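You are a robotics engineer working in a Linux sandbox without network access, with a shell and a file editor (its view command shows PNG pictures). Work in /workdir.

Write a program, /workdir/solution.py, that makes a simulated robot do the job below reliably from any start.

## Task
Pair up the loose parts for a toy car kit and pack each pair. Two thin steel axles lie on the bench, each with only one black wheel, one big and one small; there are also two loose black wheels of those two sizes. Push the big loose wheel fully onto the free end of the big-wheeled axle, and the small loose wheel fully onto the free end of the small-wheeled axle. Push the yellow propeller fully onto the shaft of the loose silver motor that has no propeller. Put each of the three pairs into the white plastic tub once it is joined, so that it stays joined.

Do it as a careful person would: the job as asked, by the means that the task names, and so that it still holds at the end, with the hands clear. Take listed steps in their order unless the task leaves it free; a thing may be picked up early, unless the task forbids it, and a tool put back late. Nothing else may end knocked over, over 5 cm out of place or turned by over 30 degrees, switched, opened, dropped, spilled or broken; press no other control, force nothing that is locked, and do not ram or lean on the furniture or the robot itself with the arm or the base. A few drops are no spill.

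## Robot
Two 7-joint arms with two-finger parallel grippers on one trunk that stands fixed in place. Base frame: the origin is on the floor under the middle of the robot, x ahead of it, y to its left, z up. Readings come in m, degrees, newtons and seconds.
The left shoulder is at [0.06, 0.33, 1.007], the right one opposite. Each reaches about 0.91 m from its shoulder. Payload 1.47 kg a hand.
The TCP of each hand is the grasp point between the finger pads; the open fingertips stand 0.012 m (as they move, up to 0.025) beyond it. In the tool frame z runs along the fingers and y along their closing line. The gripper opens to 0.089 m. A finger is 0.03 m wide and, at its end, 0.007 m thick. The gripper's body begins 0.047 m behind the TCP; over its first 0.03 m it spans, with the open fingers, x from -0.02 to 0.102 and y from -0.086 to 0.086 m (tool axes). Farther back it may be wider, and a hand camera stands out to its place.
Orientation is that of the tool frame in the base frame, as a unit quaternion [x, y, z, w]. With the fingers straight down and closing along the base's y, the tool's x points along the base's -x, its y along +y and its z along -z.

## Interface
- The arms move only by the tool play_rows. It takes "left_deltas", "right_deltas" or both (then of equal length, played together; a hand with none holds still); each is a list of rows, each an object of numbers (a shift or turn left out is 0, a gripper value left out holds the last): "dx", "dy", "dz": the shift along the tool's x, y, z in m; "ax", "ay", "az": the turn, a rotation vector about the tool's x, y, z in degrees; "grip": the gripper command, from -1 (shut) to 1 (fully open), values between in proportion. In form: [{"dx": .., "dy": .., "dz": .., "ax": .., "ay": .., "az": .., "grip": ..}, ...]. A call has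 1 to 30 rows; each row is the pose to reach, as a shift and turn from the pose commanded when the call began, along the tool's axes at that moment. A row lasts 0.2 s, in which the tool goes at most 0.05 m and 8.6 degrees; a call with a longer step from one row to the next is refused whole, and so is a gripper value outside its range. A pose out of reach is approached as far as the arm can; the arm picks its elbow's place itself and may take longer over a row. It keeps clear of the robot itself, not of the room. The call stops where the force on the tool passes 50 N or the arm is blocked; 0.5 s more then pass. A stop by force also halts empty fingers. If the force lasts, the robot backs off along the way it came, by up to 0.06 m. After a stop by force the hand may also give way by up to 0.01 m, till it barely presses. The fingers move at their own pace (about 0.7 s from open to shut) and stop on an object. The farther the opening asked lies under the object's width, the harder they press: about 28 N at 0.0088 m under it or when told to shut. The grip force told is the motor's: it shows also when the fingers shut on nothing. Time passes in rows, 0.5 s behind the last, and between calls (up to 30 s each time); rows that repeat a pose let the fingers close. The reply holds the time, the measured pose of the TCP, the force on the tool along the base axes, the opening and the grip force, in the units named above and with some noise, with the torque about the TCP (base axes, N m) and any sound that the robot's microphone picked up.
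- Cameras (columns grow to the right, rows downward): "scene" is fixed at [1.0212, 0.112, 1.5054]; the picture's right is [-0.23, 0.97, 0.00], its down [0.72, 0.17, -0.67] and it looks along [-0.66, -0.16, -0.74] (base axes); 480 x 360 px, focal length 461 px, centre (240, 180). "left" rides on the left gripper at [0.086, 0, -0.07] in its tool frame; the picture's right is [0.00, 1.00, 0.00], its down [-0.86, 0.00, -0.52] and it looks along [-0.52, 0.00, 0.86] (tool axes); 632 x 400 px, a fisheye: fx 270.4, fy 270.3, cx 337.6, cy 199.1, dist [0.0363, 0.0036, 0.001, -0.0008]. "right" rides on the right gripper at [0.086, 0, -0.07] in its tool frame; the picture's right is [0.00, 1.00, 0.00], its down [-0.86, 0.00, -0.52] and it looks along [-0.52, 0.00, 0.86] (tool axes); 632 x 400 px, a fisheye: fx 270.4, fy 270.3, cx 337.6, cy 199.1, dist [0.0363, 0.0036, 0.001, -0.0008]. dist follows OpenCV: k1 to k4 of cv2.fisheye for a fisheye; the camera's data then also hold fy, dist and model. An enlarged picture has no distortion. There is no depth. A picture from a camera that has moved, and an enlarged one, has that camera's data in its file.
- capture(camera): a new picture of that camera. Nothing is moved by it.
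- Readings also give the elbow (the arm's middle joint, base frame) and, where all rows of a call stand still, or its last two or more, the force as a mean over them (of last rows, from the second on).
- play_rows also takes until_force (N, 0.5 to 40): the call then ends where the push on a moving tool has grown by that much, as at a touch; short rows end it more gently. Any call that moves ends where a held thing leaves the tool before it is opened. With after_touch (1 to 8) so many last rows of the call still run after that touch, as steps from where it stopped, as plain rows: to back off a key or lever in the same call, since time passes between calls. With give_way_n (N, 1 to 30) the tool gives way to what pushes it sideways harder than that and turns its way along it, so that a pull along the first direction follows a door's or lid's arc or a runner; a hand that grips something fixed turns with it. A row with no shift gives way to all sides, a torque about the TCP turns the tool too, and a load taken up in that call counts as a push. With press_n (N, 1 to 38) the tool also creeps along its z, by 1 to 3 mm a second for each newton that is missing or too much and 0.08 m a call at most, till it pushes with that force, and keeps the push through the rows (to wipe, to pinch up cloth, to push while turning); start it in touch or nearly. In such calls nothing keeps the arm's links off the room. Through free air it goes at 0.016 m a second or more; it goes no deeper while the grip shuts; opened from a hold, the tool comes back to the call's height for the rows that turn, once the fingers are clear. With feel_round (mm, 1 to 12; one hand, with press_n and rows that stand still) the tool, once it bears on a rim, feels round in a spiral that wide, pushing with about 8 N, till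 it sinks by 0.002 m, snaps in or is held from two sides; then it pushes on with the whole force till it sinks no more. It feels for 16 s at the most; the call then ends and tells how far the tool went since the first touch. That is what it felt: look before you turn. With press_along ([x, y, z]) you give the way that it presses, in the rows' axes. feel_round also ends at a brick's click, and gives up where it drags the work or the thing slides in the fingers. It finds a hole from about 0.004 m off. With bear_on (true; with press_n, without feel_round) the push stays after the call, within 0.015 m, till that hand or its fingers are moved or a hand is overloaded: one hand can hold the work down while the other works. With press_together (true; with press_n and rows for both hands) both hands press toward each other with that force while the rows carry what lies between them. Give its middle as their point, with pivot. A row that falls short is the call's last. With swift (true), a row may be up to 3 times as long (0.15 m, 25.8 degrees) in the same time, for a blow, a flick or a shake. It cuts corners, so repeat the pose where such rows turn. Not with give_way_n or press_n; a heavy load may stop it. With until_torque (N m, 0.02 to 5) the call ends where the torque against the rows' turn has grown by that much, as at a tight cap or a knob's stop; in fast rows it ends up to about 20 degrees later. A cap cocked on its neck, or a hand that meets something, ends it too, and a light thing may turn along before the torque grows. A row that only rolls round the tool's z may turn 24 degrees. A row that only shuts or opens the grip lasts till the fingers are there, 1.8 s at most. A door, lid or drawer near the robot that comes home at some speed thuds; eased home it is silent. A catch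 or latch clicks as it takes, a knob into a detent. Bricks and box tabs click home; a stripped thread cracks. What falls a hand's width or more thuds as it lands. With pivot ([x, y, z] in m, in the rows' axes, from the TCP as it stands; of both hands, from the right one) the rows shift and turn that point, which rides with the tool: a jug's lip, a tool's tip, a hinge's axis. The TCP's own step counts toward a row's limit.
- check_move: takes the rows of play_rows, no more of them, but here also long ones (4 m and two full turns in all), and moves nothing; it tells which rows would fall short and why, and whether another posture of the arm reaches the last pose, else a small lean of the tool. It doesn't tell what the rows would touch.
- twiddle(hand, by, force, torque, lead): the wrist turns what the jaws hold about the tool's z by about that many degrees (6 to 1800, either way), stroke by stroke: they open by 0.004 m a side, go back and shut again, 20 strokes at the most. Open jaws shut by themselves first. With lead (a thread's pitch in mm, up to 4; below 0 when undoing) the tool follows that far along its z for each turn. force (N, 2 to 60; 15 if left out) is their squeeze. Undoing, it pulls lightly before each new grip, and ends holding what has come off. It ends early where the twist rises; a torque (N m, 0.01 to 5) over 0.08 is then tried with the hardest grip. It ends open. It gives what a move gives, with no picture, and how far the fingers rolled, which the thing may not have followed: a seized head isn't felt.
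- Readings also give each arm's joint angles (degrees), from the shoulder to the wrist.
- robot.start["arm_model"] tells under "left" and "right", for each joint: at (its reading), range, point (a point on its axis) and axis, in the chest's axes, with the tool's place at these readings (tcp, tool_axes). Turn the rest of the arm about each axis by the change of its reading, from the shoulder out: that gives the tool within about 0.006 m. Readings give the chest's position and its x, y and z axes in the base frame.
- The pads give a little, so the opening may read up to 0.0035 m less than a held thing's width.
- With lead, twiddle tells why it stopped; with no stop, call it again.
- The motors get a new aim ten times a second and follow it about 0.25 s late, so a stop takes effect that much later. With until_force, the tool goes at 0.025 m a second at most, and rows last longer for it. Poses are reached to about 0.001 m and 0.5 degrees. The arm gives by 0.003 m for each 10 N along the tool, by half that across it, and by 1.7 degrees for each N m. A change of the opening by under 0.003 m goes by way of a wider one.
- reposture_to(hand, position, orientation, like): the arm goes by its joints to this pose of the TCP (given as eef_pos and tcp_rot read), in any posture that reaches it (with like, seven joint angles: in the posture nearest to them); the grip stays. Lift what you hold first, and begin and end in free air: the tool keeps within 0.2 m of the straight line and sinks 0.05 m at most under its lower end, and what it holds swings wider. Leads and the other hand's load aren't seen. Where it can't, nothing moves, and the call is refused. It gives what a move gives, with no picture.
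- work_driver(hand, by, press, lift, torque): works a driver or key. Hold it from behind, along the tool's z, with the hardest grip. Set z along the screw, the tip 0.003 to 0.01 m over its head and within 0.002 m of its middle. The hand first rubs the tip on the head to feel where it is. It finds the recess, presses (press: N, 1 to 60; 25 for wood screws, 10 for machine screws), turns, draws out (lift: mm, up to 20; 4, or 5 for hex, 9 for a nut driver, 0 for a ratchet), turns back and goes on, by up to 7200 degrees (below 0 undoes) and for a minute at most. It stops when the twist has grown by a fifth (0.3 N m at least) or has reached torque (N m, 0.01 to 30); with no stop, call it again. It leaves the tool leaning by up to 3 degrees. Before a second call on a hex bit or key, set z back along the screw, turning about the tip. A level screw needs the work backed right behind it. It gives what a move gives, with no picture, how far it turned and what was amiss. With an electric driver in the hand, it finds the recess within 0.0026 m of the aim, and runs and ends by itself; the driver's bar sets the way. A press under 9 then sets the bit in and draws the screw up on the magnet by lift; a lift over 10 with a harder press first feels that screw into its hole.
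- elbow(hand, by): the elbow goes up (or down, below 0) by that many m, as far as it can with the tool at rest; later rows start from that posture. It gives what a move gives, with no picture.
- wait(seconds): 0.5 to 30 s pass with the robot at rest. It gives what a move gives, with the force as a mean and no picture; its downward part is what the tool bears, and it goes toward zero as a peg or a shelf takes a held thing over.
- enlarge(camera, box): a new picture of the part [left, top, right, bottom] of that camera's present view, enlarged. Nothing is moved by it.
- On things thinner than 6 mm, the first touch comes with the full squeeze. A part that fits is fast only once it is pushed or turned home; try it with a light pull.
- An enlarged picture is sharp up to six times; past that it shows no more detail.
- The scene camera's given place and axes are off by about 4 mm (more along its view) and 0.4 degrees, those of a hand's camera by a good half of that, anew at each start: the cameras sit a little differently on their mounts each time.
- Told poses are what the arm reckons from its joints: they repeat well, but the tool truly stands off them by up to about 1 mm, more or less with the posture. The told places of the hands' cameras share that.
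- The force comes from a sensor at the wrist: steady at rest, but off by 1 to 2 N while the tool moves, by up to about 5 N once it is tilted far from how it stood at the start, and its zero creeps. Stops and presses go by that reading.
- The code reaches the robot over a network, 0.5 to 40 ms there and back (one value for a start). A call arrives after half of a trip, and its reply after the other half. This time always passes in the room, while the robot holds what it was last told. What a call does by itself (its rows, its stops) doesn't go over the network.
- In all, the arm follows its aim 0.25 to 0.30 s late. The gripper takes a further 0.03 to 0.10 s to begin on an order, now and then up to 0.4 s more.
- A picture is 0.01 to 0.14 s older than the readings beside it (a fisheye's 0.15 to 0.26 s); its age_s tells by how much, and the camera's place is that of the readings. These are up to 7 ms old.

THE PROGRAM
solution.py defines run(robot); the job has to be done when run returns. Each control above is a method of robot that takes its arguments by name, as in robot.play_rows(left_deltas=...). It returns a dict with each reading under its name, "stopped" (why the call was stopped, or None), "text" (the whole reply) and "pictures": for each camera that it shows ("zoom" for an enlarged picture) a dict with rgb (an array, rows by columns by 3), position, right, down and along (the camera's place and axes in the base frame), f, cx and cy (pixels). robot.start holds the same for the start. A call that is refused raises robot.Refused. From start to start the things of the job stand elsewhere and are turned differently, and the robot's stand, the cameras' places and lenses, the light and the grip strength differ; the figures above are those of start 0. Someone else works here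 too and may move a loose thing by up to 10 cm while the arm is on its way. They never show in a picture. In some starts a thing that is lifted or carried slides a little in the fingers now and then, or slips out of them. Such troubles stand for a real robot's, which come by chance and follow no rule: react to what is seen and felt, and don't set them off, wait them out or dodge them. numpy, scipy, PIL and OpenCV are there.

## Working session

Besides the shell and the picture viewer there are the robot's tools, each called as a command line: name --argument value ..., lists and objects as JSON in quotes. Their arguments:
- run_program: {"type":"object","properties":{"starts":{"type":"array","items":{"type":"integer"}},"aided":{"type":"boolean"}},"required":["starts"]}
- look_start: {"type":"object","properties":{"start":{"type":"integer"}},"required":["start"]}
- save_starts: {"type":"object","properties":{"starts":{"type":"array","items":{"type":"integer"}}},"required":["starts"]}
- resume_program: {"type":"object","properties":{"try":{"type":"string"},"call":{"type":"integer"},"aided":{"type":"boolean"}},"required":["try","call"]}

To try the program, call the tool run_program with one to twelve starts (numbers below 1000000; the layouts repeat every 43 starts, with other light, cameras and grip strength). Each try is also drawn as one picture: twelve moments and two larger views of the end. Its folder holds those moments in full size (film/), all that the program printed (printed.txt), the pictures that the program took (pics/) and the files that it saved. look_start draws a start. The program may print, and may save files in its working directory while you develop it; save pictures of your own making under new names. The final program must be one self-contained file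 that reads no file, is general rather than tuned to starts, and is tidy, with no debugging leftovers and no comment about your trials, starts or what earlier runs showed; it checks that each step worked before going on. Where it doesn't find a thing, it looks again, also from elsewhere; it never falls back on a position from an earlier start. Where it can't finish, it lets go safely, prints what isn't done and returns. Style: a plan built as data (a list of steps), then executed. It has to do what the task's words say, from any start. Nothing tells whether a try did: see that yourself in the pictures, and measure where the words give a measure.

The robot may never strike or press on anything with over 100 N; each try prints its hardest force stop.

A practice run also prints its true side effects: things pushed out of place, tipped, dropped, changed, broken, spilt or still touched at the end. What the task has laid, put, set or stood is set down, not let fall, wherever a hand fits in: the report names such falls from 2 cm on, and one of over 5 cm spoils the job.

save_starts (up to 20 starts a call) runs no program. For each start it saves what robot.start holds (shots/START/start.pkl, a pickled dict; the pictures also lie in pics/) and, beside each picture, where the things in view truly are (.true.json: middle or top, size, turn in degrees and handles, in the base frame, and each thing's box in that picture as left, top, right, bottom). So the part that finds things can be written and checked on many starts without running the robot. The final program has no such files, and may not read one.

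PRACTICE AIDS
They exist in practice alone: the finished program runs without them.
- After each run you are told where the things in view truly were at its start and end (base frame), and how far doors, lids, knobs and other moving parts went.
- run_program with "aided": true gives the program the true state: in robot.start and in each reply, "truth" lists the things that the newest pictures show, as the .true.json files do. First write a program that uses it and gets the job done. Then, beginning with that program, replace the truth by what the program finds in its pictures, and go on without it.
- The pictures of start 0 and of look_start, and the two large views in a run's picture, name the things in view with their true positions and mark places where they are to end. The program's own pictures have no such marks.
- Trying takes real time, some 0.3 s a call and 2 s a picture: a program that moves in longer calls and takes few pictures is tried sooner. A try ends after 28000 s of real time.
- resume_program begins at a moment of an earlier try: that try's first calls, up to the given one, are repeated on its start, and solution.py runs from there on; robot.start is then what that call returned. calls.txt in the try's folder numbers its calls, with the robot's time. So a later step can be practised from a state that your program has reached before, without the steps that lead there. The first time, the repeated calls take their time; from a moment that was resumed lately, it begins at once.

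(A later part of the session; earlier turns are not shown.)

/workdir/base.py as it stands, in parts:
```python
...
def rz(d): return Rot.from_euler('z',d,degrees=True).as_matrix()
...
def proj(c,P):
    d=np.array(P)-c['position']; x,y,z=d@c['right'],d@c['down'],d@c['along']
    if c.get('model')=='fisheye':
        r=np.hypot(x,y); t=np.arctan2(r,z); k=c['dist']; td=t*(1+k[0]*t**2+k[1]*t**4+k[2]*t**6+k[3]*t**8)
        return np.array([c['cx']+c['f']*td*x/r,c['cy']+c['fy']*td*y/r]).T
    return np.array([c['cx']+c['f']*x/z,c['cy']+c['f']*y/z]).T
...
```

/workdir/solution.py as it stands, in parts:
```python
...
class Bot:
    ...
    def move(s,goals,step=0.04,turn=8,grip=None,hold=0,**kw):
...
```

View /workdir/tmp/m.png

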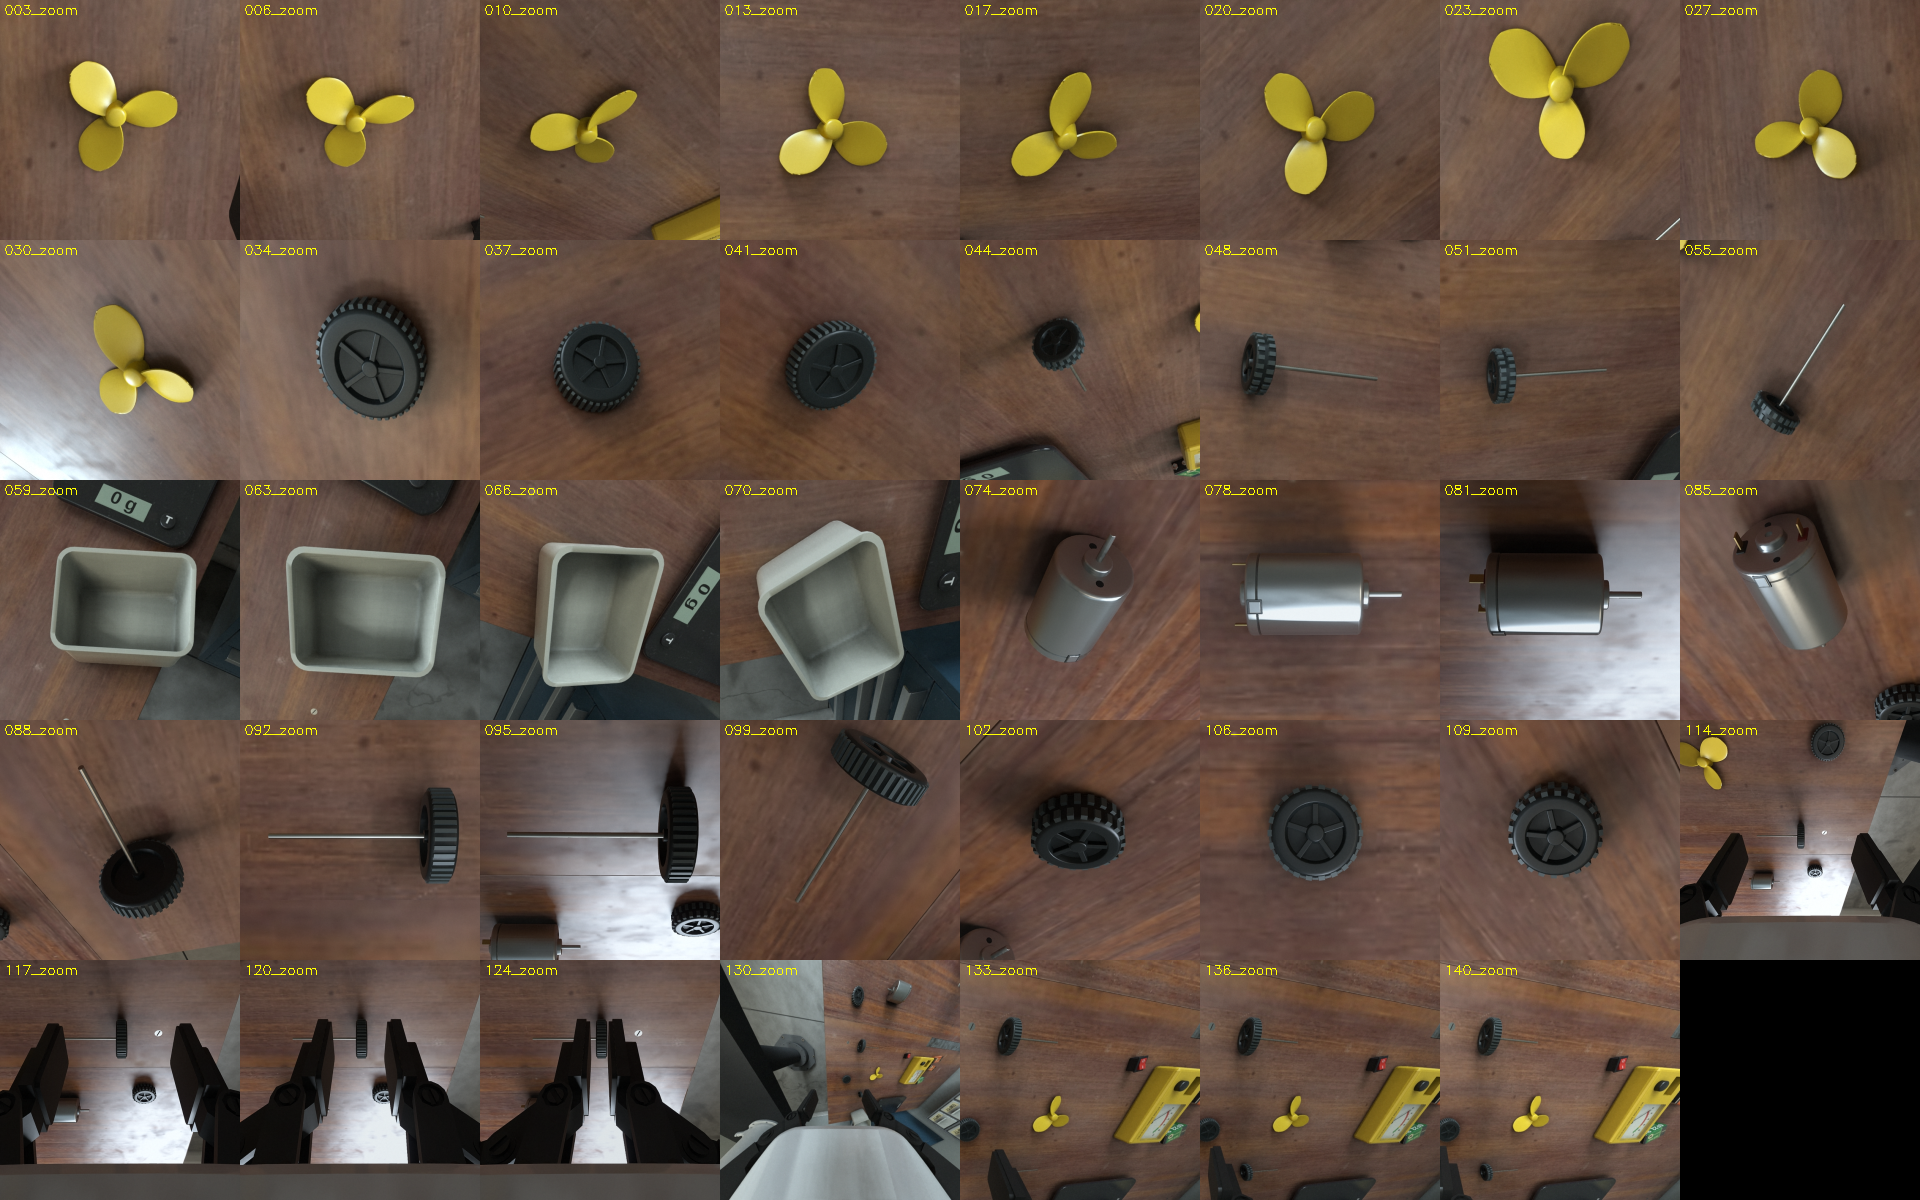

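```bash
cd /workdir; cat > ba.py <<'E'
from base import *
import pickle
from scipy.optimize import least_squares
np.set_printoptions(precision=2,suppress=True,linewidth=150)
D=pickle.load(open('runs/011_start6/data.pkl','rb'))
for d in D[14:20]+D[-4:-3]: print(d['tag'],d['read']['right_eef_pos'],d['read']['right_joint angles'],d['read']['text'].split('chest axes')[1].split('\n')[1:])
print([k for k in D[-4]['read']])
def rays(c,uv):
    K=np.array([[c['f'],0,c['cx']],[0,c['fy'],c['cy']],[0,0,1]])
    q=cv2.fisheye.undistortPoints(np.array(uv,float).reshape(-1,1,2),K,np.array(c['dist'])).reshape(-1,2)
    return np.c_[q,np.ones(len(q))]
def C(c): return np.c_[c['right'],c['down'],c['along']]
def ortho(c):
    x,y=np.mgrid[.4:.8:.001,-.4:.4:.001]; P=np.stack([x,y,x*0+.78],-1).reshape(-1,3)
    uv=proj(c,P).reshape(*x.shape,2).astype('f4'); d=P-c['position']; n=np.linalg.norm(d,axis=1)
    ok=((d@c['along']/n>.65)&(-d[:,2]/n>.45)).reshape(x.shape)&(uv[...,1]>5)&(uv[...,1]<240)
    return cv2.remap(cv2.cvtColor(c['rgb'],cv2.COLOR_RGB2GRAY),uv,None,cv2.INTER_LINEAR),ok
out={}
for h in('left','right'):
    V=[d for d in D if d['hand']==h and d['tag'] not in('fingers','tub')]
    O=[ortho(d['wide']) for d in V]
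    hp=[(cv2.GaussianBlur(np.log(o+5.),(0,0),.8)-cv2.GaussianBlur(np.log(o+5.),(0,0),4)).astype('f4') for o,_ in O]
    M=[]
    for i in range(len(V)):
        for j in range(i):
            m=cv2.erode((O[i][1]&O[j][1]).astype('u1'),np.ones((51,51),'u1'),borderValue=0)
            if m.sum()<500: continue
            pts=cv2.goodFeaturesToTrack(np.clip(hp[i],-.08,.08),40,.01,15,mask=m,blockSize=15)
            for u,v in ([] if pts is None else pts.reshape(-1,2).astype(int)):
                t=hp[i][v-14:v+15,u-14:u+15]
                if abs(t).max()>.22: continue
                r=cv2.matchTemplate(hp[j][v-25:v+26,u-25:u+26],t,cv2.TM_CCOEFF_NORMED)
                _,mx,_,(a,b)=cv2.minMaxLoc(r)
                if mx<.8 or min(a,b)==0 or max(a,b)==22: continue
                da=(r[b,a+1]-r[b,a-1])/2/(2*mx-r[b,a+1]-r[b,a-1]); db=(r[b+1,a]-r[b-1,a])/2/(2*mx-r[b+1,a]-r[b-1,a])
                P=lambda u,v:np.array([.4+v*.001,-.4+u*.001,.78])
                ci,cj=V[i]['wide'],V[j]['wide']
                M.append((ci['position'],C(ci),(P(u,v)-ci['position'])@C(ci),cj['position'],C(cj),(P(u+a-11+da,v+b-11+db)-cj['position'])@C(cj)))
    M=[np.array(x) for x in zip(*M)]
    def f(x):
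        dR=Rot.from_rotvec(x[3:6],degrees=True).as_matrix(); o=[]
        for p,R,r in(M[:3],M[3:]):
            p=p+R@x[:3]/1000; d=np.einsum('nij,nj->ni',R,r@dR.T); o.append(p+d*((.78+x[6]/1000-p[:,2])/d[:,2])[:,None])
        return (o[0]-o[1])[:,:2].ravel()*1000
    r=least_squares(f,np.zeros(7),loss='soft_l1',f_scale=.2)
    print(h,len(M[0]),r.x,np.median(abs(r.fun))); out[h]=r.x
pickle.dump(out,open('tmp/ba6.pkl','wb'))
E
python3 ba.py
```

```text
ss [0.5124, -0.0648, 0.9509] [172.6, -29.1, -119.0, 98.3, -49.9, 86.6, -25.7] []
ss [0.5633, -0.1119, 0.9693] [160.3, -37.2, -116.7, 84.2, -34.1, 88.3, 11.2] []
tub [0.4899, -0.3607, 0.9753] [55.7, -55.7, -65.7, 149.4, -54.9, 35.2, 3.4] []
tub [0.5452, -0.3358, 0.9957] [85.6, -35.1, -75.0, 119.4, -35.5, 62.7, 0.2] []
tub [0.5259, -0.3289, 0.9928] [90.8, -54.4, -69.7, 121.5, -53.0, 75.4, -76.3] []
tub [0.5402, -0.2768, 0.9853] [108.0, -29.9, -81.1, 115.1, -49.0, 76.5, -39.5] []
fingers [0.436, 0.0034, 0.913] [143.2, -21.1, -96.2, 124.7, -35.5, 46.9, -26.4] []
['stopped', 'text', 'time', 'left_eef_pos', 'left_tcp_rot', 'left_force', 'left_mean force', 'left_ft_torque', 'left_width', 'left_gripper_force', 'left_joint angles', 'left_elbow', 'right_eef_pos', 'right_tcp_rot', 'right_force', 'right_mean force', 'right_ft_torque', 'right_width', 'right_gripper_force', 'right_joint angles', 'right_elbow', "right joints allow a turn about the tool's z of", 'chest position', 'chest axes', 'truth']
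left 637 [ 0.09  3.27  2.32 -0.26  0.37 -0.05  0.28] 0.22311085704422584
right 1433 [ 0.22  1.78  4.45 -0.14  0.08 -0.1  -0.34] 0.2795704548982803
```

```bash
cd /workdir; cat > fitprop.py <<'E'
from base import *
import pickle
from scipy.optimize import least_squares
from scipy.interpolate import CubicSpline
np.set_printoptions(precision=2,suppress=True,linewidth=150)
D=pickle.load(open('runs/011_start6/data.pkl','rb')); BA=pickle.load(open('tmp/ba6.pkl','rb'))
def cal(d,k='zoom'):
    c=dict(d[k]); x=BA[d['hand']]; R=np.c_[c['right'],c['down'],c['along']]
    c['position']=c['position']+R@x[:3]/1000; R=R@Rot.from_rotvec(x[3:6],degrees=True).as_matrix()
    c['right'],c['down'],c['along']=R.T; return c
def sd(poly,pts):
    h=poly[cv2.convexHull(poly.astype('f4'),returnPoints=False).ravel()]
    e=np.roll(h,-1,0)-h; n=np.c_[e[:,1],-e[:,0]]/np.linalg.norm(e,axis=1)[:,None]
    return (pts@n.T-(n*h).sum(1)).max(1)
if __name__=='__main__':
    V=[cal(d) for d in D if d['tag']=='prop']; CT=[]
    for c in V:
        f=cv2.GaussianBlur(c['rgb'].astype('f4'),(0,0),.7); y=f[...,1]-f[...,2]
        hi=cv2.dilate(y,np.ones((7,7))); lo=cv2.erode(y,np.ones((7,7)))
        m=np.where(hi-lo>35,y>(hi+lo)/2,y>45).astype('u1')
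        cs,_=cv2.findContours(m,cv2.RETR_EXTERNAL,cv2.CHAIN_APPROX_NONE); u=proj(c,[.63,0,.785])
        CT.append(max(cs,key=lambda k:cv2.pointPolygonTest(k,tuple(map(float,u)),True)).reshape(-1,2)[::4]+.5)
    RS=np.array([4.5,9,15,21,27,31,34]); rr=np.array([4.5,6,7.5,9,11,13,15,17,19,21,23,25,27,29,31,32.5,34])
    def model(x):
        T=x[:28].reshape(4,7); s=[CubicSpline(RS,t)(rr) for t in T]
        o=np.r_[np.c_[rr,s[0],s[2]],np.c_[rr,s[1],s[3]],[[x[28],(s[0][-1]+s[1][-1])/2,(s[2][-1]+s[3][-1])/2]]]
        o=np.r_[o+[0,0,x[29]/2],o-[0,0,x[29]/2]]
        a=np.linspace(0,2*np.pi,32,endpoint=False)
        hub=np.vstack([np.c_[r*np.cos(a),r*np.sin(a),a*0+z] for r,z in((x[30],0),(x[31],6),(x[32],8.5),(1.5,10))])
        return [(q@rz(x[33]+120*k).T)/1000+[.63,0,.78] for q,k in((o,0),(o,1),(o,2),(hub,0))]
    x0=np.r_[[2,6,9,10,9,6,3],[-2,-6,-9,-10,-9,-6,-3],[5]*7,[5]*7,35,1,5,4.5,3.5,100,np.zeros(18)]
    def f(x):
        M=model(x); o=[]
        for i,(c,ct) in enumerate(zip(V,CT)):
            sh=(c['right']*x[34+2*i]+c['down']*x[35+2*i])/1000
            o.append(np.min([sd(proj(c,m+sh),ct) for m in M],0)+.5)
        T=x[:28].reshape(4,7)
        return np.r_[np.concatenate(o),x[34:]*5,(x-x0)[:34]*.1,np.diff(T[2:],2).ravel()*.5]
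    r=least_squares(f,x0,loss='soft_l1',diff_step=None,max_nfev=40); x=r.x
    print(RS);print(x[:28].reshape(4,7),x[28:34],x[34:],np.median(abs(r.fun)))
    ims=[]
    for i in(2,3,4):
        c=V[i]; im=c['rgb'][...,::-1].copy(); sh=(c['right']*x[34+2*i]+c['down']*x[35+2*i])/1000
        for m in model(x): cv2.polylines(im,[cv2.convexHull((proj(c,m+sh)*16-8).astype('i4'))],True,(255,0,0),1,cv2.LINE_AA,4)
        ims.append(im[120:520,100:500])
    cv2.imwrite('tmp/m.png',np.hstack(ims))
E
python3 fitprop.py
```

```text
[ 4.5  9.  15.  21.  27.  31.  34. ]
[[  4.49   7.09   9.1    9.54   7.79   4.88   1.29]
 [ -5.94  -9.57 -12.66 -13.79 -12.43 -10.03  -5.85]
 [  8.15   7.2    7.59   7.34   6.77   6.02   5.3 ]
 [  0.63  -0.2   -0.13   0.09   0.77   1.81   3.28]] [ 33.72   0.26   0.12   6.09   3.63 104.14] [ 0.37  1.46  0.05  1.51  0.33  1.76  1.62  0.9   1.14  1.67  1.58  0.84  0.65  1.    0.95 -0.43  0.04 -0.04] 0.4280729773389851
```

View /workdir/tmp/m.png

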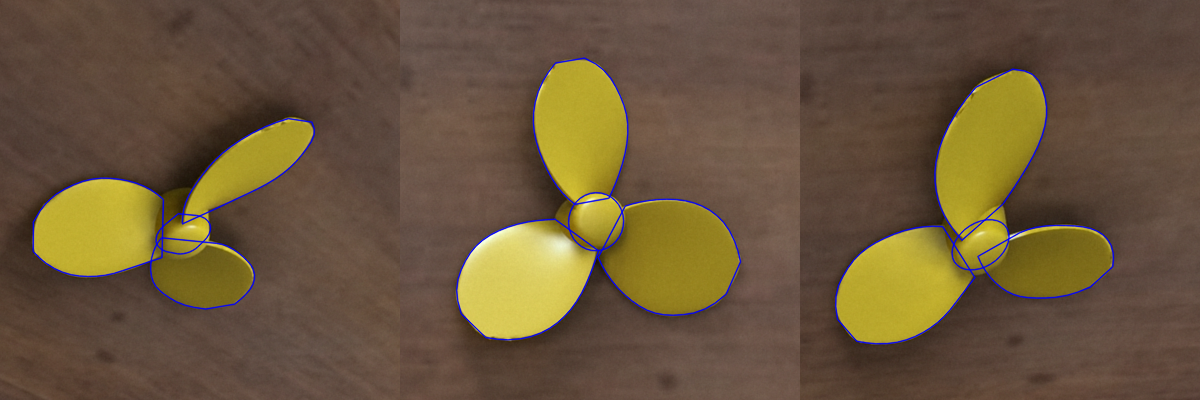

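```bash
cd /workdir; mkdir -p src; cat > src/a_geometry.py <<'E'
import itertools
from dataclasses import dataclass

import cv2
import numpy as np
from scipy.spatial.transform import Rotation

# ------------------------------------------------------------------ geometry
# Lengths are in millimetres and angles in degrees; a pose is a 4 x 4 matrix.

X, Y, Z = np.eye(3)
HANDS = ("left", "right")
OTHER = {"left": "right", "right": "left"}
SIDE = {"left": 1, "right": -1}


def unit(v):
    v = np.asarray(v, float)
    return v / np.maximum(np.linalg.norm(v, axis=-1, keepdims=True), 1e-12)


def shift(v):
    pose = np.eye(4)
    pose[:3, 3] = v
    return pose


def turn(rotation_vector):
    pose = np.eye(4)
    pose[:3, :3] = cv2.Rodrigues(np.radians(np.asarray(rotation_vector, float)))[0]
    return pose


def turned(pose, rotation_vector, about=None):
    """The pose turned about a point (its own origin if none), in outer axes."""
    about = pose[:3, 3] if about is None else about
    return shift(about) @ turn(rotation_vector) @ shift(-about) @ pose


def frame(origin, z_axis, x_hint):
    pose = shift(origin)
    z_axis = unit(z_axis)
    y_axis = unit(np.cross(z_axis, x_hint))
    pose[:3, :3] = np.c_[np.cross(y_axis, z_axis), y_axis, z_axis]
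    return pose


def inverse(pose):
    return np.linalg.inv(pose)


def apply(pose, points):
    return np.asarray(points, float) @ pose[:3, :3].T + pose[:3, 3]


def rotation_of(pose):
    return Rotation.from_matrix(pose[:3, :3]).as_rotvec(degrees=True)


def angle_between(a, b):
    return float(np.degrees(np.arccos(np.clip(unit(a) @ unit(b), -1, 1))))


def distance(a, b):
    """Shift and turn between two poses."""
    step = inverse(a) @ b
    return np.linalg.norm(step[:3, 3]), np.linalg.norm(rotation_of(step))


def level(yaw):
    return np.array([np.cos(np.radians(yaw)), np.sin(np.radians(yaw)), 0.0])


def at_height(pose, height):
    return shift((height - pose[2, 3]) * Z) @ pose


def finger_reach(opening):
    """How far the fingertips stand beyond the TCP; they swing on links."""
    return np.sqrt(55.0 ** 2 - (opening / 2 - 9.0) ** 2) - 29.8


E
cat > src/d_motion.py <<'E'
# -------------------------------------------------------------------- motion


class Trouble(Exception):
    """A step did not work out."""


class Kinematics:
    """One arm's joints, to choose postures with the elbow up."""

    def __init__(self, model, chest):
        self.axes = unit(np.array(model["axis"]) @ chest[:3, :3].T)
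        self.points = apply(chest, 1000 * np.array(model["point"]))
        self.zero = np.array(model["at"], float)
        self.low, self.high = np.array(model["range"], float).T
        tool = shift(1000 * np.array(model["tcp"]))
        tool[:3, :3] = np.array(model["tool_axes"]).T
        self.tool = chest @ tool

    def forward(self, joints):
        """The tool's pose and its Jacobian."""
        pose, axes, points = np.eye(4), [], []
        for axis, point, change in zip(self.axes, self.points, joints - self.zero):
            axes.append(pose[:3, :3] @ axis)
            points.append(apply(pose, point))
            pose = pose @ turned(np.eye(4), axis * change, point)
        pose = pose @ self.tool
        linear = np.radians(np.cross(axes, pose[:3, 3] - np.array(points)))
        return pose, np.c_[linear, axes].T

    def solve(self, goal):
        """Joint angles for the pose, clear of limits and full stretch, or None."""
        low, high = self.low + 6, self.high - 6
        low[3], low[5], low[6], high[6] = 34, -60, -720, 720
        weight = np.array([1, 1, 1, 4, 4, 4.0])
        free = [0, 1, 3, 4, 5, 6]
        for swivel in (0, 25, -25):
            joints = np.array([25, 20, swivel, 90, 0, 65, 0.0])
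            roll = (inverse(self.forward(joints)[0]) @ goal)[:2, :2]
            roll = np.arctan2(roll[1, 0] - roll[0, 1], roll[0, 0] + roll[1, 1])
            joints[6] = np.degrees(roll) * np.sign(self.axes[6] @ self.tool[:3, 2])
            for _ in range(25):
                pose, jacobian = self.forward(joints)
                error = weight * np.r_[goal[:3, 3] - pose[:3, 3], rotation_of(goal @ inverse(pose))]
                if np.linalg.norm(error) < 0.5:
                    break
                j = jacobian[:, free] * weight[:, None]
                step = np.linalg.solve(j.T @ j + 0.05 * np.eye(6), j.T @ error)
                joints[free] += step * min(1, 25 / np.abs(step).max())
                joints = np.clip(joints, low, high)
            else:
                return None
            joints[6] = (joints[6] + 180) % 360 - 180
            if self.low[6] + 8 < joints[6] < self.high[6] - 8:
                return joints
        return None


class Arms:
    """The robot's controls in terms of poses."""

    def __init__(self, robot):
        self.robot = robot
        self.state = robot.start
        self.sounds = []
        chest = shift(1000 * np.array(self.state["chest position"]))
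        chest[:3, :3] = np.array(self.state["chest axes"]).T
        self.kinematics = {h: Kinematics(robot.start["arm_model"][h], chest) for h in HANDS}

    def pose(self, hand):
        pose = shift(1000 * np.array(self.state[hand + "_eef_pos"]))
        pose[:3, :3] = Rotation.from_quat(self.state[hand + "_tcp_rot"]).as_matrix()
        return pose

    def opening(self, hand):
        return 1000 * self.state[hand + "_width"]

    def force(self, hand):
        return np.array(self.state.get(hand + "_mean force", self.state[hand + "_force"]))

    def reaches(self, hand, *poses):
        return all(self.kinematics[hand].solve(pose) is not None for pose in poses)

    def call(self, control, **arguments):
        """Run one control; returns why it was stopped, or None."""
        try:
            self.state = getattr(self.robot, control)(**arguments)
        except self.robot.Refused as refusal:
            raise Trouble(f"a move was refused: {refusal}") from None
        if self.state.get("heard"):
            self.sounds.append(str(self.state["heard"]))
        return self.state["stopped"]

    def rows(self, hand, goal, count):
        step = inverse(self.pose(hand)) @ goal
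        whole = np.r_[step[:3, 3] / 1000, rotation_of(step)]
        keys = ("dx", "dy", "dz", "ax", "ay", "az")
        return [dict(zip(keys, (whole * (i + 1) / count).tolist())) for i in range(count)]

    def glide(self, hand, goal, pace=35.0, rest=0, opening=None, touch=None):
        """Go straight, by `pace` a row at most; returns whether a touch ended the move."""
        length, angle = distance(self.pose(hand), goal)
        count = int(min(max(length / pace, angle / 8) + 1, 30 - rest))
        rows = self.rows(hand, goal, count)
        rows += [dict(rows[-1]) for _ in range(rest)]
        if opening is not None:
            rows[0]["grip"] = self.grip_value(opening)
        arguments = {hand + "_deltas": rows}
        if touch:
            arguments["until_force"] = touch
        stopped = self.call("play_rows", **arguments)
        if stopped and not (touch and "as was asked" in stopped):
            raise Trouble(stopped)
        return bool(stopped)

    def swing(self, hand, goal):
        """Go by the joints, through free air, into a posture with the elbow up."""
        joints = self.kinematics[hand].solve(goal)
        if joints is None:
            raise Trouble(f"a pose is out of the {hand} arm's reach")
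        stopped = self.call(
            "reposture_to", hand=hand, position=(goal[:3, 3] / 1000).tolist(),
            orientation=Rotation.from_matrix(goal[:3, :3]).as_quat().tolist(), like=joints.tolist())
        if stopped:
            raise Trouble(stopped)

    @staticmethod
    def grip_value(opening):
        return float(np.clip(opening / 44.5 - 1, -1, 1))

    def grip(self, hand, opening):
        self.call("play_rows", **{hand + "_deltas": [{"grip": self.grip_value(opening)}]})


E
cat src/a_geometry.py src/d_motion.py > solution.py; cat >> solution.py <<'E'
np.set_printoptions(precision=1,suppress=True)
def run(robot):
    a=Arms(robot); h='right'; log=open('log.txt','w')
    T={t['name']:t for t in robot.start['truth']}
    off=(np.array(T['big wheel set']['centre'])-[.598,.1,.798])*1000
    def prop():
        T.update({t['name']:t for t in robot.capture(camera=h)['truth']}); t=T['yellow propeller']
        d=t['yaw']+90
        return shift(np.array(t['centre'])*[1000,1000,0]+780*Z)@turn(Z*d)@shift([-2,-5,0])@turn(Z*100)
    def rep(tag):
        prop(); t=T['yellow propeller']
        print(tag,a.state['time'],round(a.pose(h)[2,3]-finger_reach(a.opening(h)),1),apply(inverse(a.pose(h)),np.array(t['centre'])*1000),t['yaw'],t['tilt'],round(a.opening(h),1),a.state[h+'_gripper_force'],a.force(h)[2],file=log,flush=True)
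    a.swing(h,frame(np.array([660,0,880])+off,-Z,level(40)))
    print(a.state['time'],a.state['right_joint angles'],a.pose(h)[:3,3],file=log)
    for name,d,up in[('touch',-30,0),('up1',-30,1.2),('touch',-18,0),('up1',-18,1.2),('up2',-18,2.2)]:
      try:
        P=prop(); mid=apply(P,[5,9,0]); xa=P[:3,:3]@level(d+90)
        if xa@level(40)<-.3: xa=-xa
        g=frame(mid+Z*finger_reach(68),-Z,xa)
        a.glide(h,shift(Z*30)@g,opening=70); a.glide(h,shift(Z*4)@g,pace=10)
        a.glide(h,shift(-Z*5)@g,pace=1,touch=3)
        z0=a.pose(h)[2,3]-finger_reach(a.opening(h))
        if up: a.glide(h,shift(Z*(up+1))@a.pose(h))
        a.grip(h,58); rep(f'{name}{d} z0={z0:.1f} soft')
        a.grip(h,0)
        a.glide(h,shift(Z*25)@a.pose(h),pace=8); rep('    lift')
        a.glide(h,shift(Z*3)@g,pace=8)
      except Trouble as e: print(e,file=log)
      a.glide(h,a.pose(h)); a.grip(h,75); a.glide(h,shift(Z*70)@g)
E
```

```text
(no output)
```

run_program --starts '[6,7,8]' --aided true

```text
start 6: the program ran to its end; ended at 68 s after 69 calls; force stops 0; side effects: none; picture: runs/012_start6/film.png
truly, at the start (base frame, m): big wheel set middle [0.548, 0.1, 0.798], turned -90.0 degrees; tub for flat batteries middle [0.605, -0.296, 0.815], turned 111.0 degrees; small wheel set middle [0.597, -0.1, 0.794], turned -90.0 degrees; can motor middle [0.587, 0.22, 0.794], turned -90.0 degrees; small pull-off wheel middle [0.49, 0.2, 0.785], turned -90.0 degrees; big pull-off wheel middle [0.49, -0.02, 0.785], turned -90.0 degrees
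truly, at the end (base frame, m): big wheel set middle [0.548, 0.1, 0.798], turned -90.0 degrees; tub for flat batteries middle [0.605, -0.296, 0.815], turned 111.0 degrees; small wheel set middle [0.597, -0.1, 0.794], turned -90.0 degrees; can motor middle [0.587, 0.22, 0.794], turned -90.0 degrees; yellow propeller middle [0.63, 0.001, 0.785], turned -91.0 degrees; big pull-off wheel middle [0.49, -0.02, 0.785], turned -90.0 degrees; red switch rocker middle [0.74, 0.085, 0.793], turned to -12.0 degrees (shut -12.0, open 12.0); red rocker switch middle [0.742, 0.085, 0.787], turned -75.0 degrees; battery test key middle [0.81, 0.06, 0.811], slid to -0.0 (shut 0.0, open 0.003); battery tester middle [0.83, 0.02, 0.795], turned -90.0 degrees; small pull-off wheel middle [0.49, 0.2, 0.785], turned -90.0 degrees; kitchen scale middle [0.815, -0.235, 0.789], turned -90.0 degrees; kitchen scale tare button middle [0.729, -0.29, 0.799], slid to -0.0 (shut 0.0, open 0.002); old block battery middle [0.929, -0.038, 0.788], turned -59.0 degrees; block battery middle [0.938, 0.038, 0.788], turned -98.0 degrees; block battery middle [0.931, 0.079, 0.788], turned -76.0 degrees
truly, parts that move: battery test key slides from 0 (shut) to 3 (open) mm: -0 at the start, -0 to -0 on the way, -0 at the end; kitchen scale tare button slides from 0 (shut) to 2 (open) mm: -0 at the start, -0 to -0 on the way, -0 at the end; pink car propeller turns from 0 (shut) to 360 (open) degrees: -0 at the start, -0 to -0 on the way, -0 at the end; red switch rocker turns from -12 (shut) to 12 (open) degrees: -12 at the start, -12 to -12 on the way, -12 at the end; tester needle turns from 0 (shut) to 80 (open) degrees: 0 at the start, 0 to 0 on the way, 0 at the end

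start 7: the program ran to its end; ended at 65 s after 69 calls; force stops 0; side effects: none; picture: runs/012_start7/film.png
truly, at the start (base frame, m): big wheel set middle [0.598, 0.05, 0.798], turned -90.0 degrees; tub for flat batteries middle [0.563, -0.247, 0.815], turned -173.0 degrees; small wheel set middle [0.647, -0.15, 0.794], turned -90.0 degrees; can motor middle [0.637, 0.17, 0.794], turned -90.0 degrees; small pull-off wheel middle [0.54, 0.15, 0.785], turned -90.0 degrees; big pull-off wheel middle [0.54, -0.07, 0.785], turned -90.0 degrees
truly, at the end (base frame, m): big wheel set middle [0.598, 0.05, 0.798], turned -90.0 degrees; tub for flat batteries middle [0.563, -0.247, 0.815], turned -173.0 degrees; small wheel set middle [0.647, -0.15, 0.794], turned -90.0 degrees; can motor middle [0.637, 0.17, 0.794], turned -90.0 degrees; yellow propeller middle [0.681, -0.055, 0.785], turned -89.0 degrees; big pull-off wheel middle [0.54, -0.07, 0.785], turned -90.0 degrees; red switch rocker middle [0.79, 0.035, 0.793], turned to -12.0 degrees (shut -12.0, open 12.0); red rocker switch middle [0.792, 0.035, 0.787], turned -75.0 degrees; battery test key middle [0.86, 0.01, 0.811], slid to -0.0 (shut 0.0, open 0.003); battery tester middle [0.88, -0.03, 0.795], turned -90.0 degrees; small pull-off wheel middle [0.54, 0.15, 0.785], turned -90.0 degrees; kitchen scale middle [0.865, -0.285, 0.789], turned -90.0 degrees; kitchen scale tare button middle [0.779, -0.34, 0.799], slid to -0.0 (shut 0.0, open 0.002); old block battery middle [0.979, -0.088, 0.788], turned -59.0 degrees; block battery middle [0.988, -0.012, 0.788], turned -98.0 degrees; block battery middle [0.981, 0.029, 0.788], turned -76.0 degrees
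truly, parts that move: red switch rocker turns from -12 (shut) to 12 (open) degrees: -12 at the start, -12 to -12 on the way, -12 at the end; battery test key slides from 0 (shut) to 3 (open) mm: -0 at the start, -0 to -0 on the way, -0 at the end; kitchen scale tare button slides from 0 (shut) to 2 (open) mm: -0 at the start, -0 to -0 on the way, -0 at the end; tester needle turns from 0 (shut) to 80 (open) degrees: 0 at the start, 0 to 0 on the way, 0 at the end

start 8: the program ran to its end; ended at 67 s after 69 calls; force stops 0; side effects: none; picture: runs/012_start8/film.png
truly, at the start (base frame, m): big wheel set middle [0.598, 0.05, 0.798], turned -90.0 degrees; tub for flat batteries middle [0.58, -0.316, 0.815], turned 42.0 degrees; small wheel set middle [0.647, -0.15, 0.794], turned -90.0 degrees; can motor middle [0.637, 0.17, 0.794], turned -90.0 degrees; small pull-off wheel middle [0.54, 0.15, 0.785], turned -90.0 degrees; big pull-off wheel middle [0.54, -0.07, 0.785], turned -90.0 degrees
truly, at the end (base frame, m): big wheel set middle [0.598, 0.05, 0.798], turned -90.0 degrees; tub for flat batteries middle [0.58, -0.316, 0.815], turned 42.0 degrees; small wheel set middle [0.647, -0.15, 0.794], turned -90.0 degrees; can motor middle [0.637, 0.17, 0.794], turned -90.0 degrees; yellow propeller middle [0.679, -0.048, 0.785], turned -92.0 degrees; big pull-off wheel middle [0.54, -0.07, 0.785], turned -90.0 degrees; red switch rocker middle [0.79, 0.035, 0.793], turned to -12.0 degrees (shut -12.0, open 12.0); red rocker switch middle [0.792, 0.035, 0.787], turned -75.0 degrees; battery test key middle [0.86, 0.01, 0.811], slid to -0.0 (shut 0.0, open 0.003); battery tester middle [0.88, -0.03, 0.795], turned -90.0 degrees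; small pull-off wheel middle [0.54, 0.15, 0.785], turned -90.0 degrees; kitchen scale middle [0.865, -0.285, 0.789], turned -90.0 degrees; kitchen scale tare button middle [0.779, -0.34, 0.799], slid to -0.0 (shut 0.0, open 0.002); old block battery middle [0.979, -0.088, 0.788], turned -59.0 degrees; block battery middle [0.988, -0.012, 0.788], turned -98.0 degrees; block battery middle [0.981, 0.029, 0.788], turned -76.0 degrees
truly, parts that move: battery test key slides from 0 (shut) to 3 (open) mm: -0 at the start, -0 to -0 on the way, -0 at the end; kitchen scale tare button slides from 0 (shut) to 2 (open) mm: -0 at the start, -0 to -0 on the way, -0 at the end; pink car propeller turns from 0 (shut) to 360 (open) degrees: -0 at the start, -0 to -0 on the way, -0 at the end; red switch rocker turns from -12 (shut) to 12 (open) degrees: -12 at the start, -12 to -12 on the way, -12 at the end; tester needle turns from 0 (shut) to 80 (open) degrees: 0 at the start, 0 to 0 on the way, 0 at the end
```

```bash
cd /workdir; for d in runs/012*; do echo $d; cut -c1-230 $d/log.txt; done
```

```text
runs/012_start6
3.4 [30.8, 38.4, 0.3, 77.1, -0.3, 64.6, -8.9] [609.8   0.4 880.2]
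touch-30 z0=780.2 soft 10.0 780.4 [10.4 -4.6 16. ] -90.0 0 62.0 10.5 2.58
    lift 12.3 803.4 [10.1 -4.5 15. ] -91.0 2 62.0 26.0 0.0
up1-30 z0=780.3 soft 22.5 780.7 [10.9 -4.8 16.4] -91.0 1 62.0 10.6 0.3
    lift 24.7 806.3 [10.7 -4.9 16. ] -91.0 1 62.0 26.8 0.4
touch-18 z0=780.2 soft 36.2 780.3 [11.4 -2.6 16.2] -90.0 0 60.5 7.2 3.66
    lift 38.6 803.6 [11.3 -1.9 16.5] -90.0 0 60.5 26.9 0.1
up1-18 z0=780.6 soft 49.1 780.4 [12.3 -1.8 16.4] -91.0 0 60.1 7.3 0.6
    lift 51.8 805.0 [12.3 -1.9 16. ] -91.0 0 60.1 26.4 0.0
up2-18 z0=780.1 soft 61.7 781.0 [11.8 -2.5 16.9] -92.0 1 60.5 5.5 0.09
    lift 64.0 806.2 [12.  -2.6 17.1] -92.0 1 60.5 21.4 0.1
runs/012_start7
3.2 [25.2, 43.6, -0.1, 68.3, -0.2, 68.1, -14.8] [660.4 -49.6 880.2]
touch-30 z0=780.7 soft 9.7 780.9 [10.8 -3.8 16.5] -89.0 0 61.9 8.3 2.61
    lift 12.0 803.5 [10.9 -4.  16.1] -88.0 0 61.9 26.9 0.0
up1-30 z0=780.9 soft 22.0 781.1 [10.8 -4.2 16.7] -88.0 1 61.9 8.2 0.12
    lift 24.3 805.4 [10.3 -4.6 17. ] -88.0 1 61.9 27.4 -0.3
touch-18 z0=780.9 soft 33.3 780.9 [11.6 -1.3 16.9] -88.0 0 60.3 4.0 2.55
    lift 35.6 803.3 [11.1 -0.7 16.3] -88.0 0 60.1 25.2 -0.2
up1-18 z0=781.1 soft 45.6 780.9 [10.9 -1.  16.9] -88.0 0 60.3 5.0 0.42
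    lift 48.1 805.8 [11.1 -1.1 16.8] -88.0 0 60.3 25.8 -0.5
up2-18 z0=780.8 soft 58.2 781.3 [12.6 -1.5 16.3] -88.0 0 60.1 4.8 -0.13
    lift 60.6 806.3 [12.  -1.1 17.3] -88.0 0 60.1 26.1 -0.4
runs/012_start8
3.2 [24.8, 43.5, 0.4, 68.5, -0.5, 68.1, -14.9] [659.9 -50.2 879.6]
touch-30 z0=780.2 soft 9.7 780.5 [ 9.7 -4.5 16.1] -90.0 0 62.1 8.9 2.63
    lift 12.1 803.3 [ 9.4 -5.1 15.8] -90.0 0 62.1 26.2 0.3
up1-30 z0=780.2 soft 22.4 780.6 [10.  -4.6 16.2] -90.0 0 62.1 8.2 1.05
    lift 25.2 804.7 [10.5 -4.6 16.3] -90.0 0 62.1 27.8 -0.3
touch-18 z0=780.3 soft 34.8 780.1 [12.5 -2.6 16.2] -90.0 0 59.9 3.8 2.65
    lift 37.2 802.7 [11.9 -1.9 15.8] -90.0 0 59.9 25.2 -0.5
up1-18 z0=780.2 soft 47.5 780.3 [10.9 -2.  16.2] -91.0 0 60.5 4.8 0.29
    lift 49.9 805.1 [10.3 -2.2 16. ] -91.0 0 60.5 26.3 -0.2
up2-18 z0=780.3 soft 60.2 781.2 [11.3 -1.8 17.1] -91.0 0 60.5 4.7 0.09
    lift 62.6 805.7 [11.3 -1.5 16.8] -91.0 1 59.9 26.4 -0.2
```

```bash
cd /workdir; python3 -c "
import pickle,numpy as np,cv2
ims=[]
for s,t in[(1,'big'),(4,'big'),(9,'big'),(10,'yel')]:
    D=pickle.load(open(f'runs/010_start{s}/data.pkl','rb'))
    ims.append(np.hstack([cv2.resize(d['zoom']['rgb'],(400,400),interpolation=cv2.INTER_AREA) for d in D if d['tag'].startswith('join') and t in d['tag']]))
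cv2.imwrite('tmp/m.png',np.vstack(ims)[...,::-1])
"
```

```text
(no output)
```

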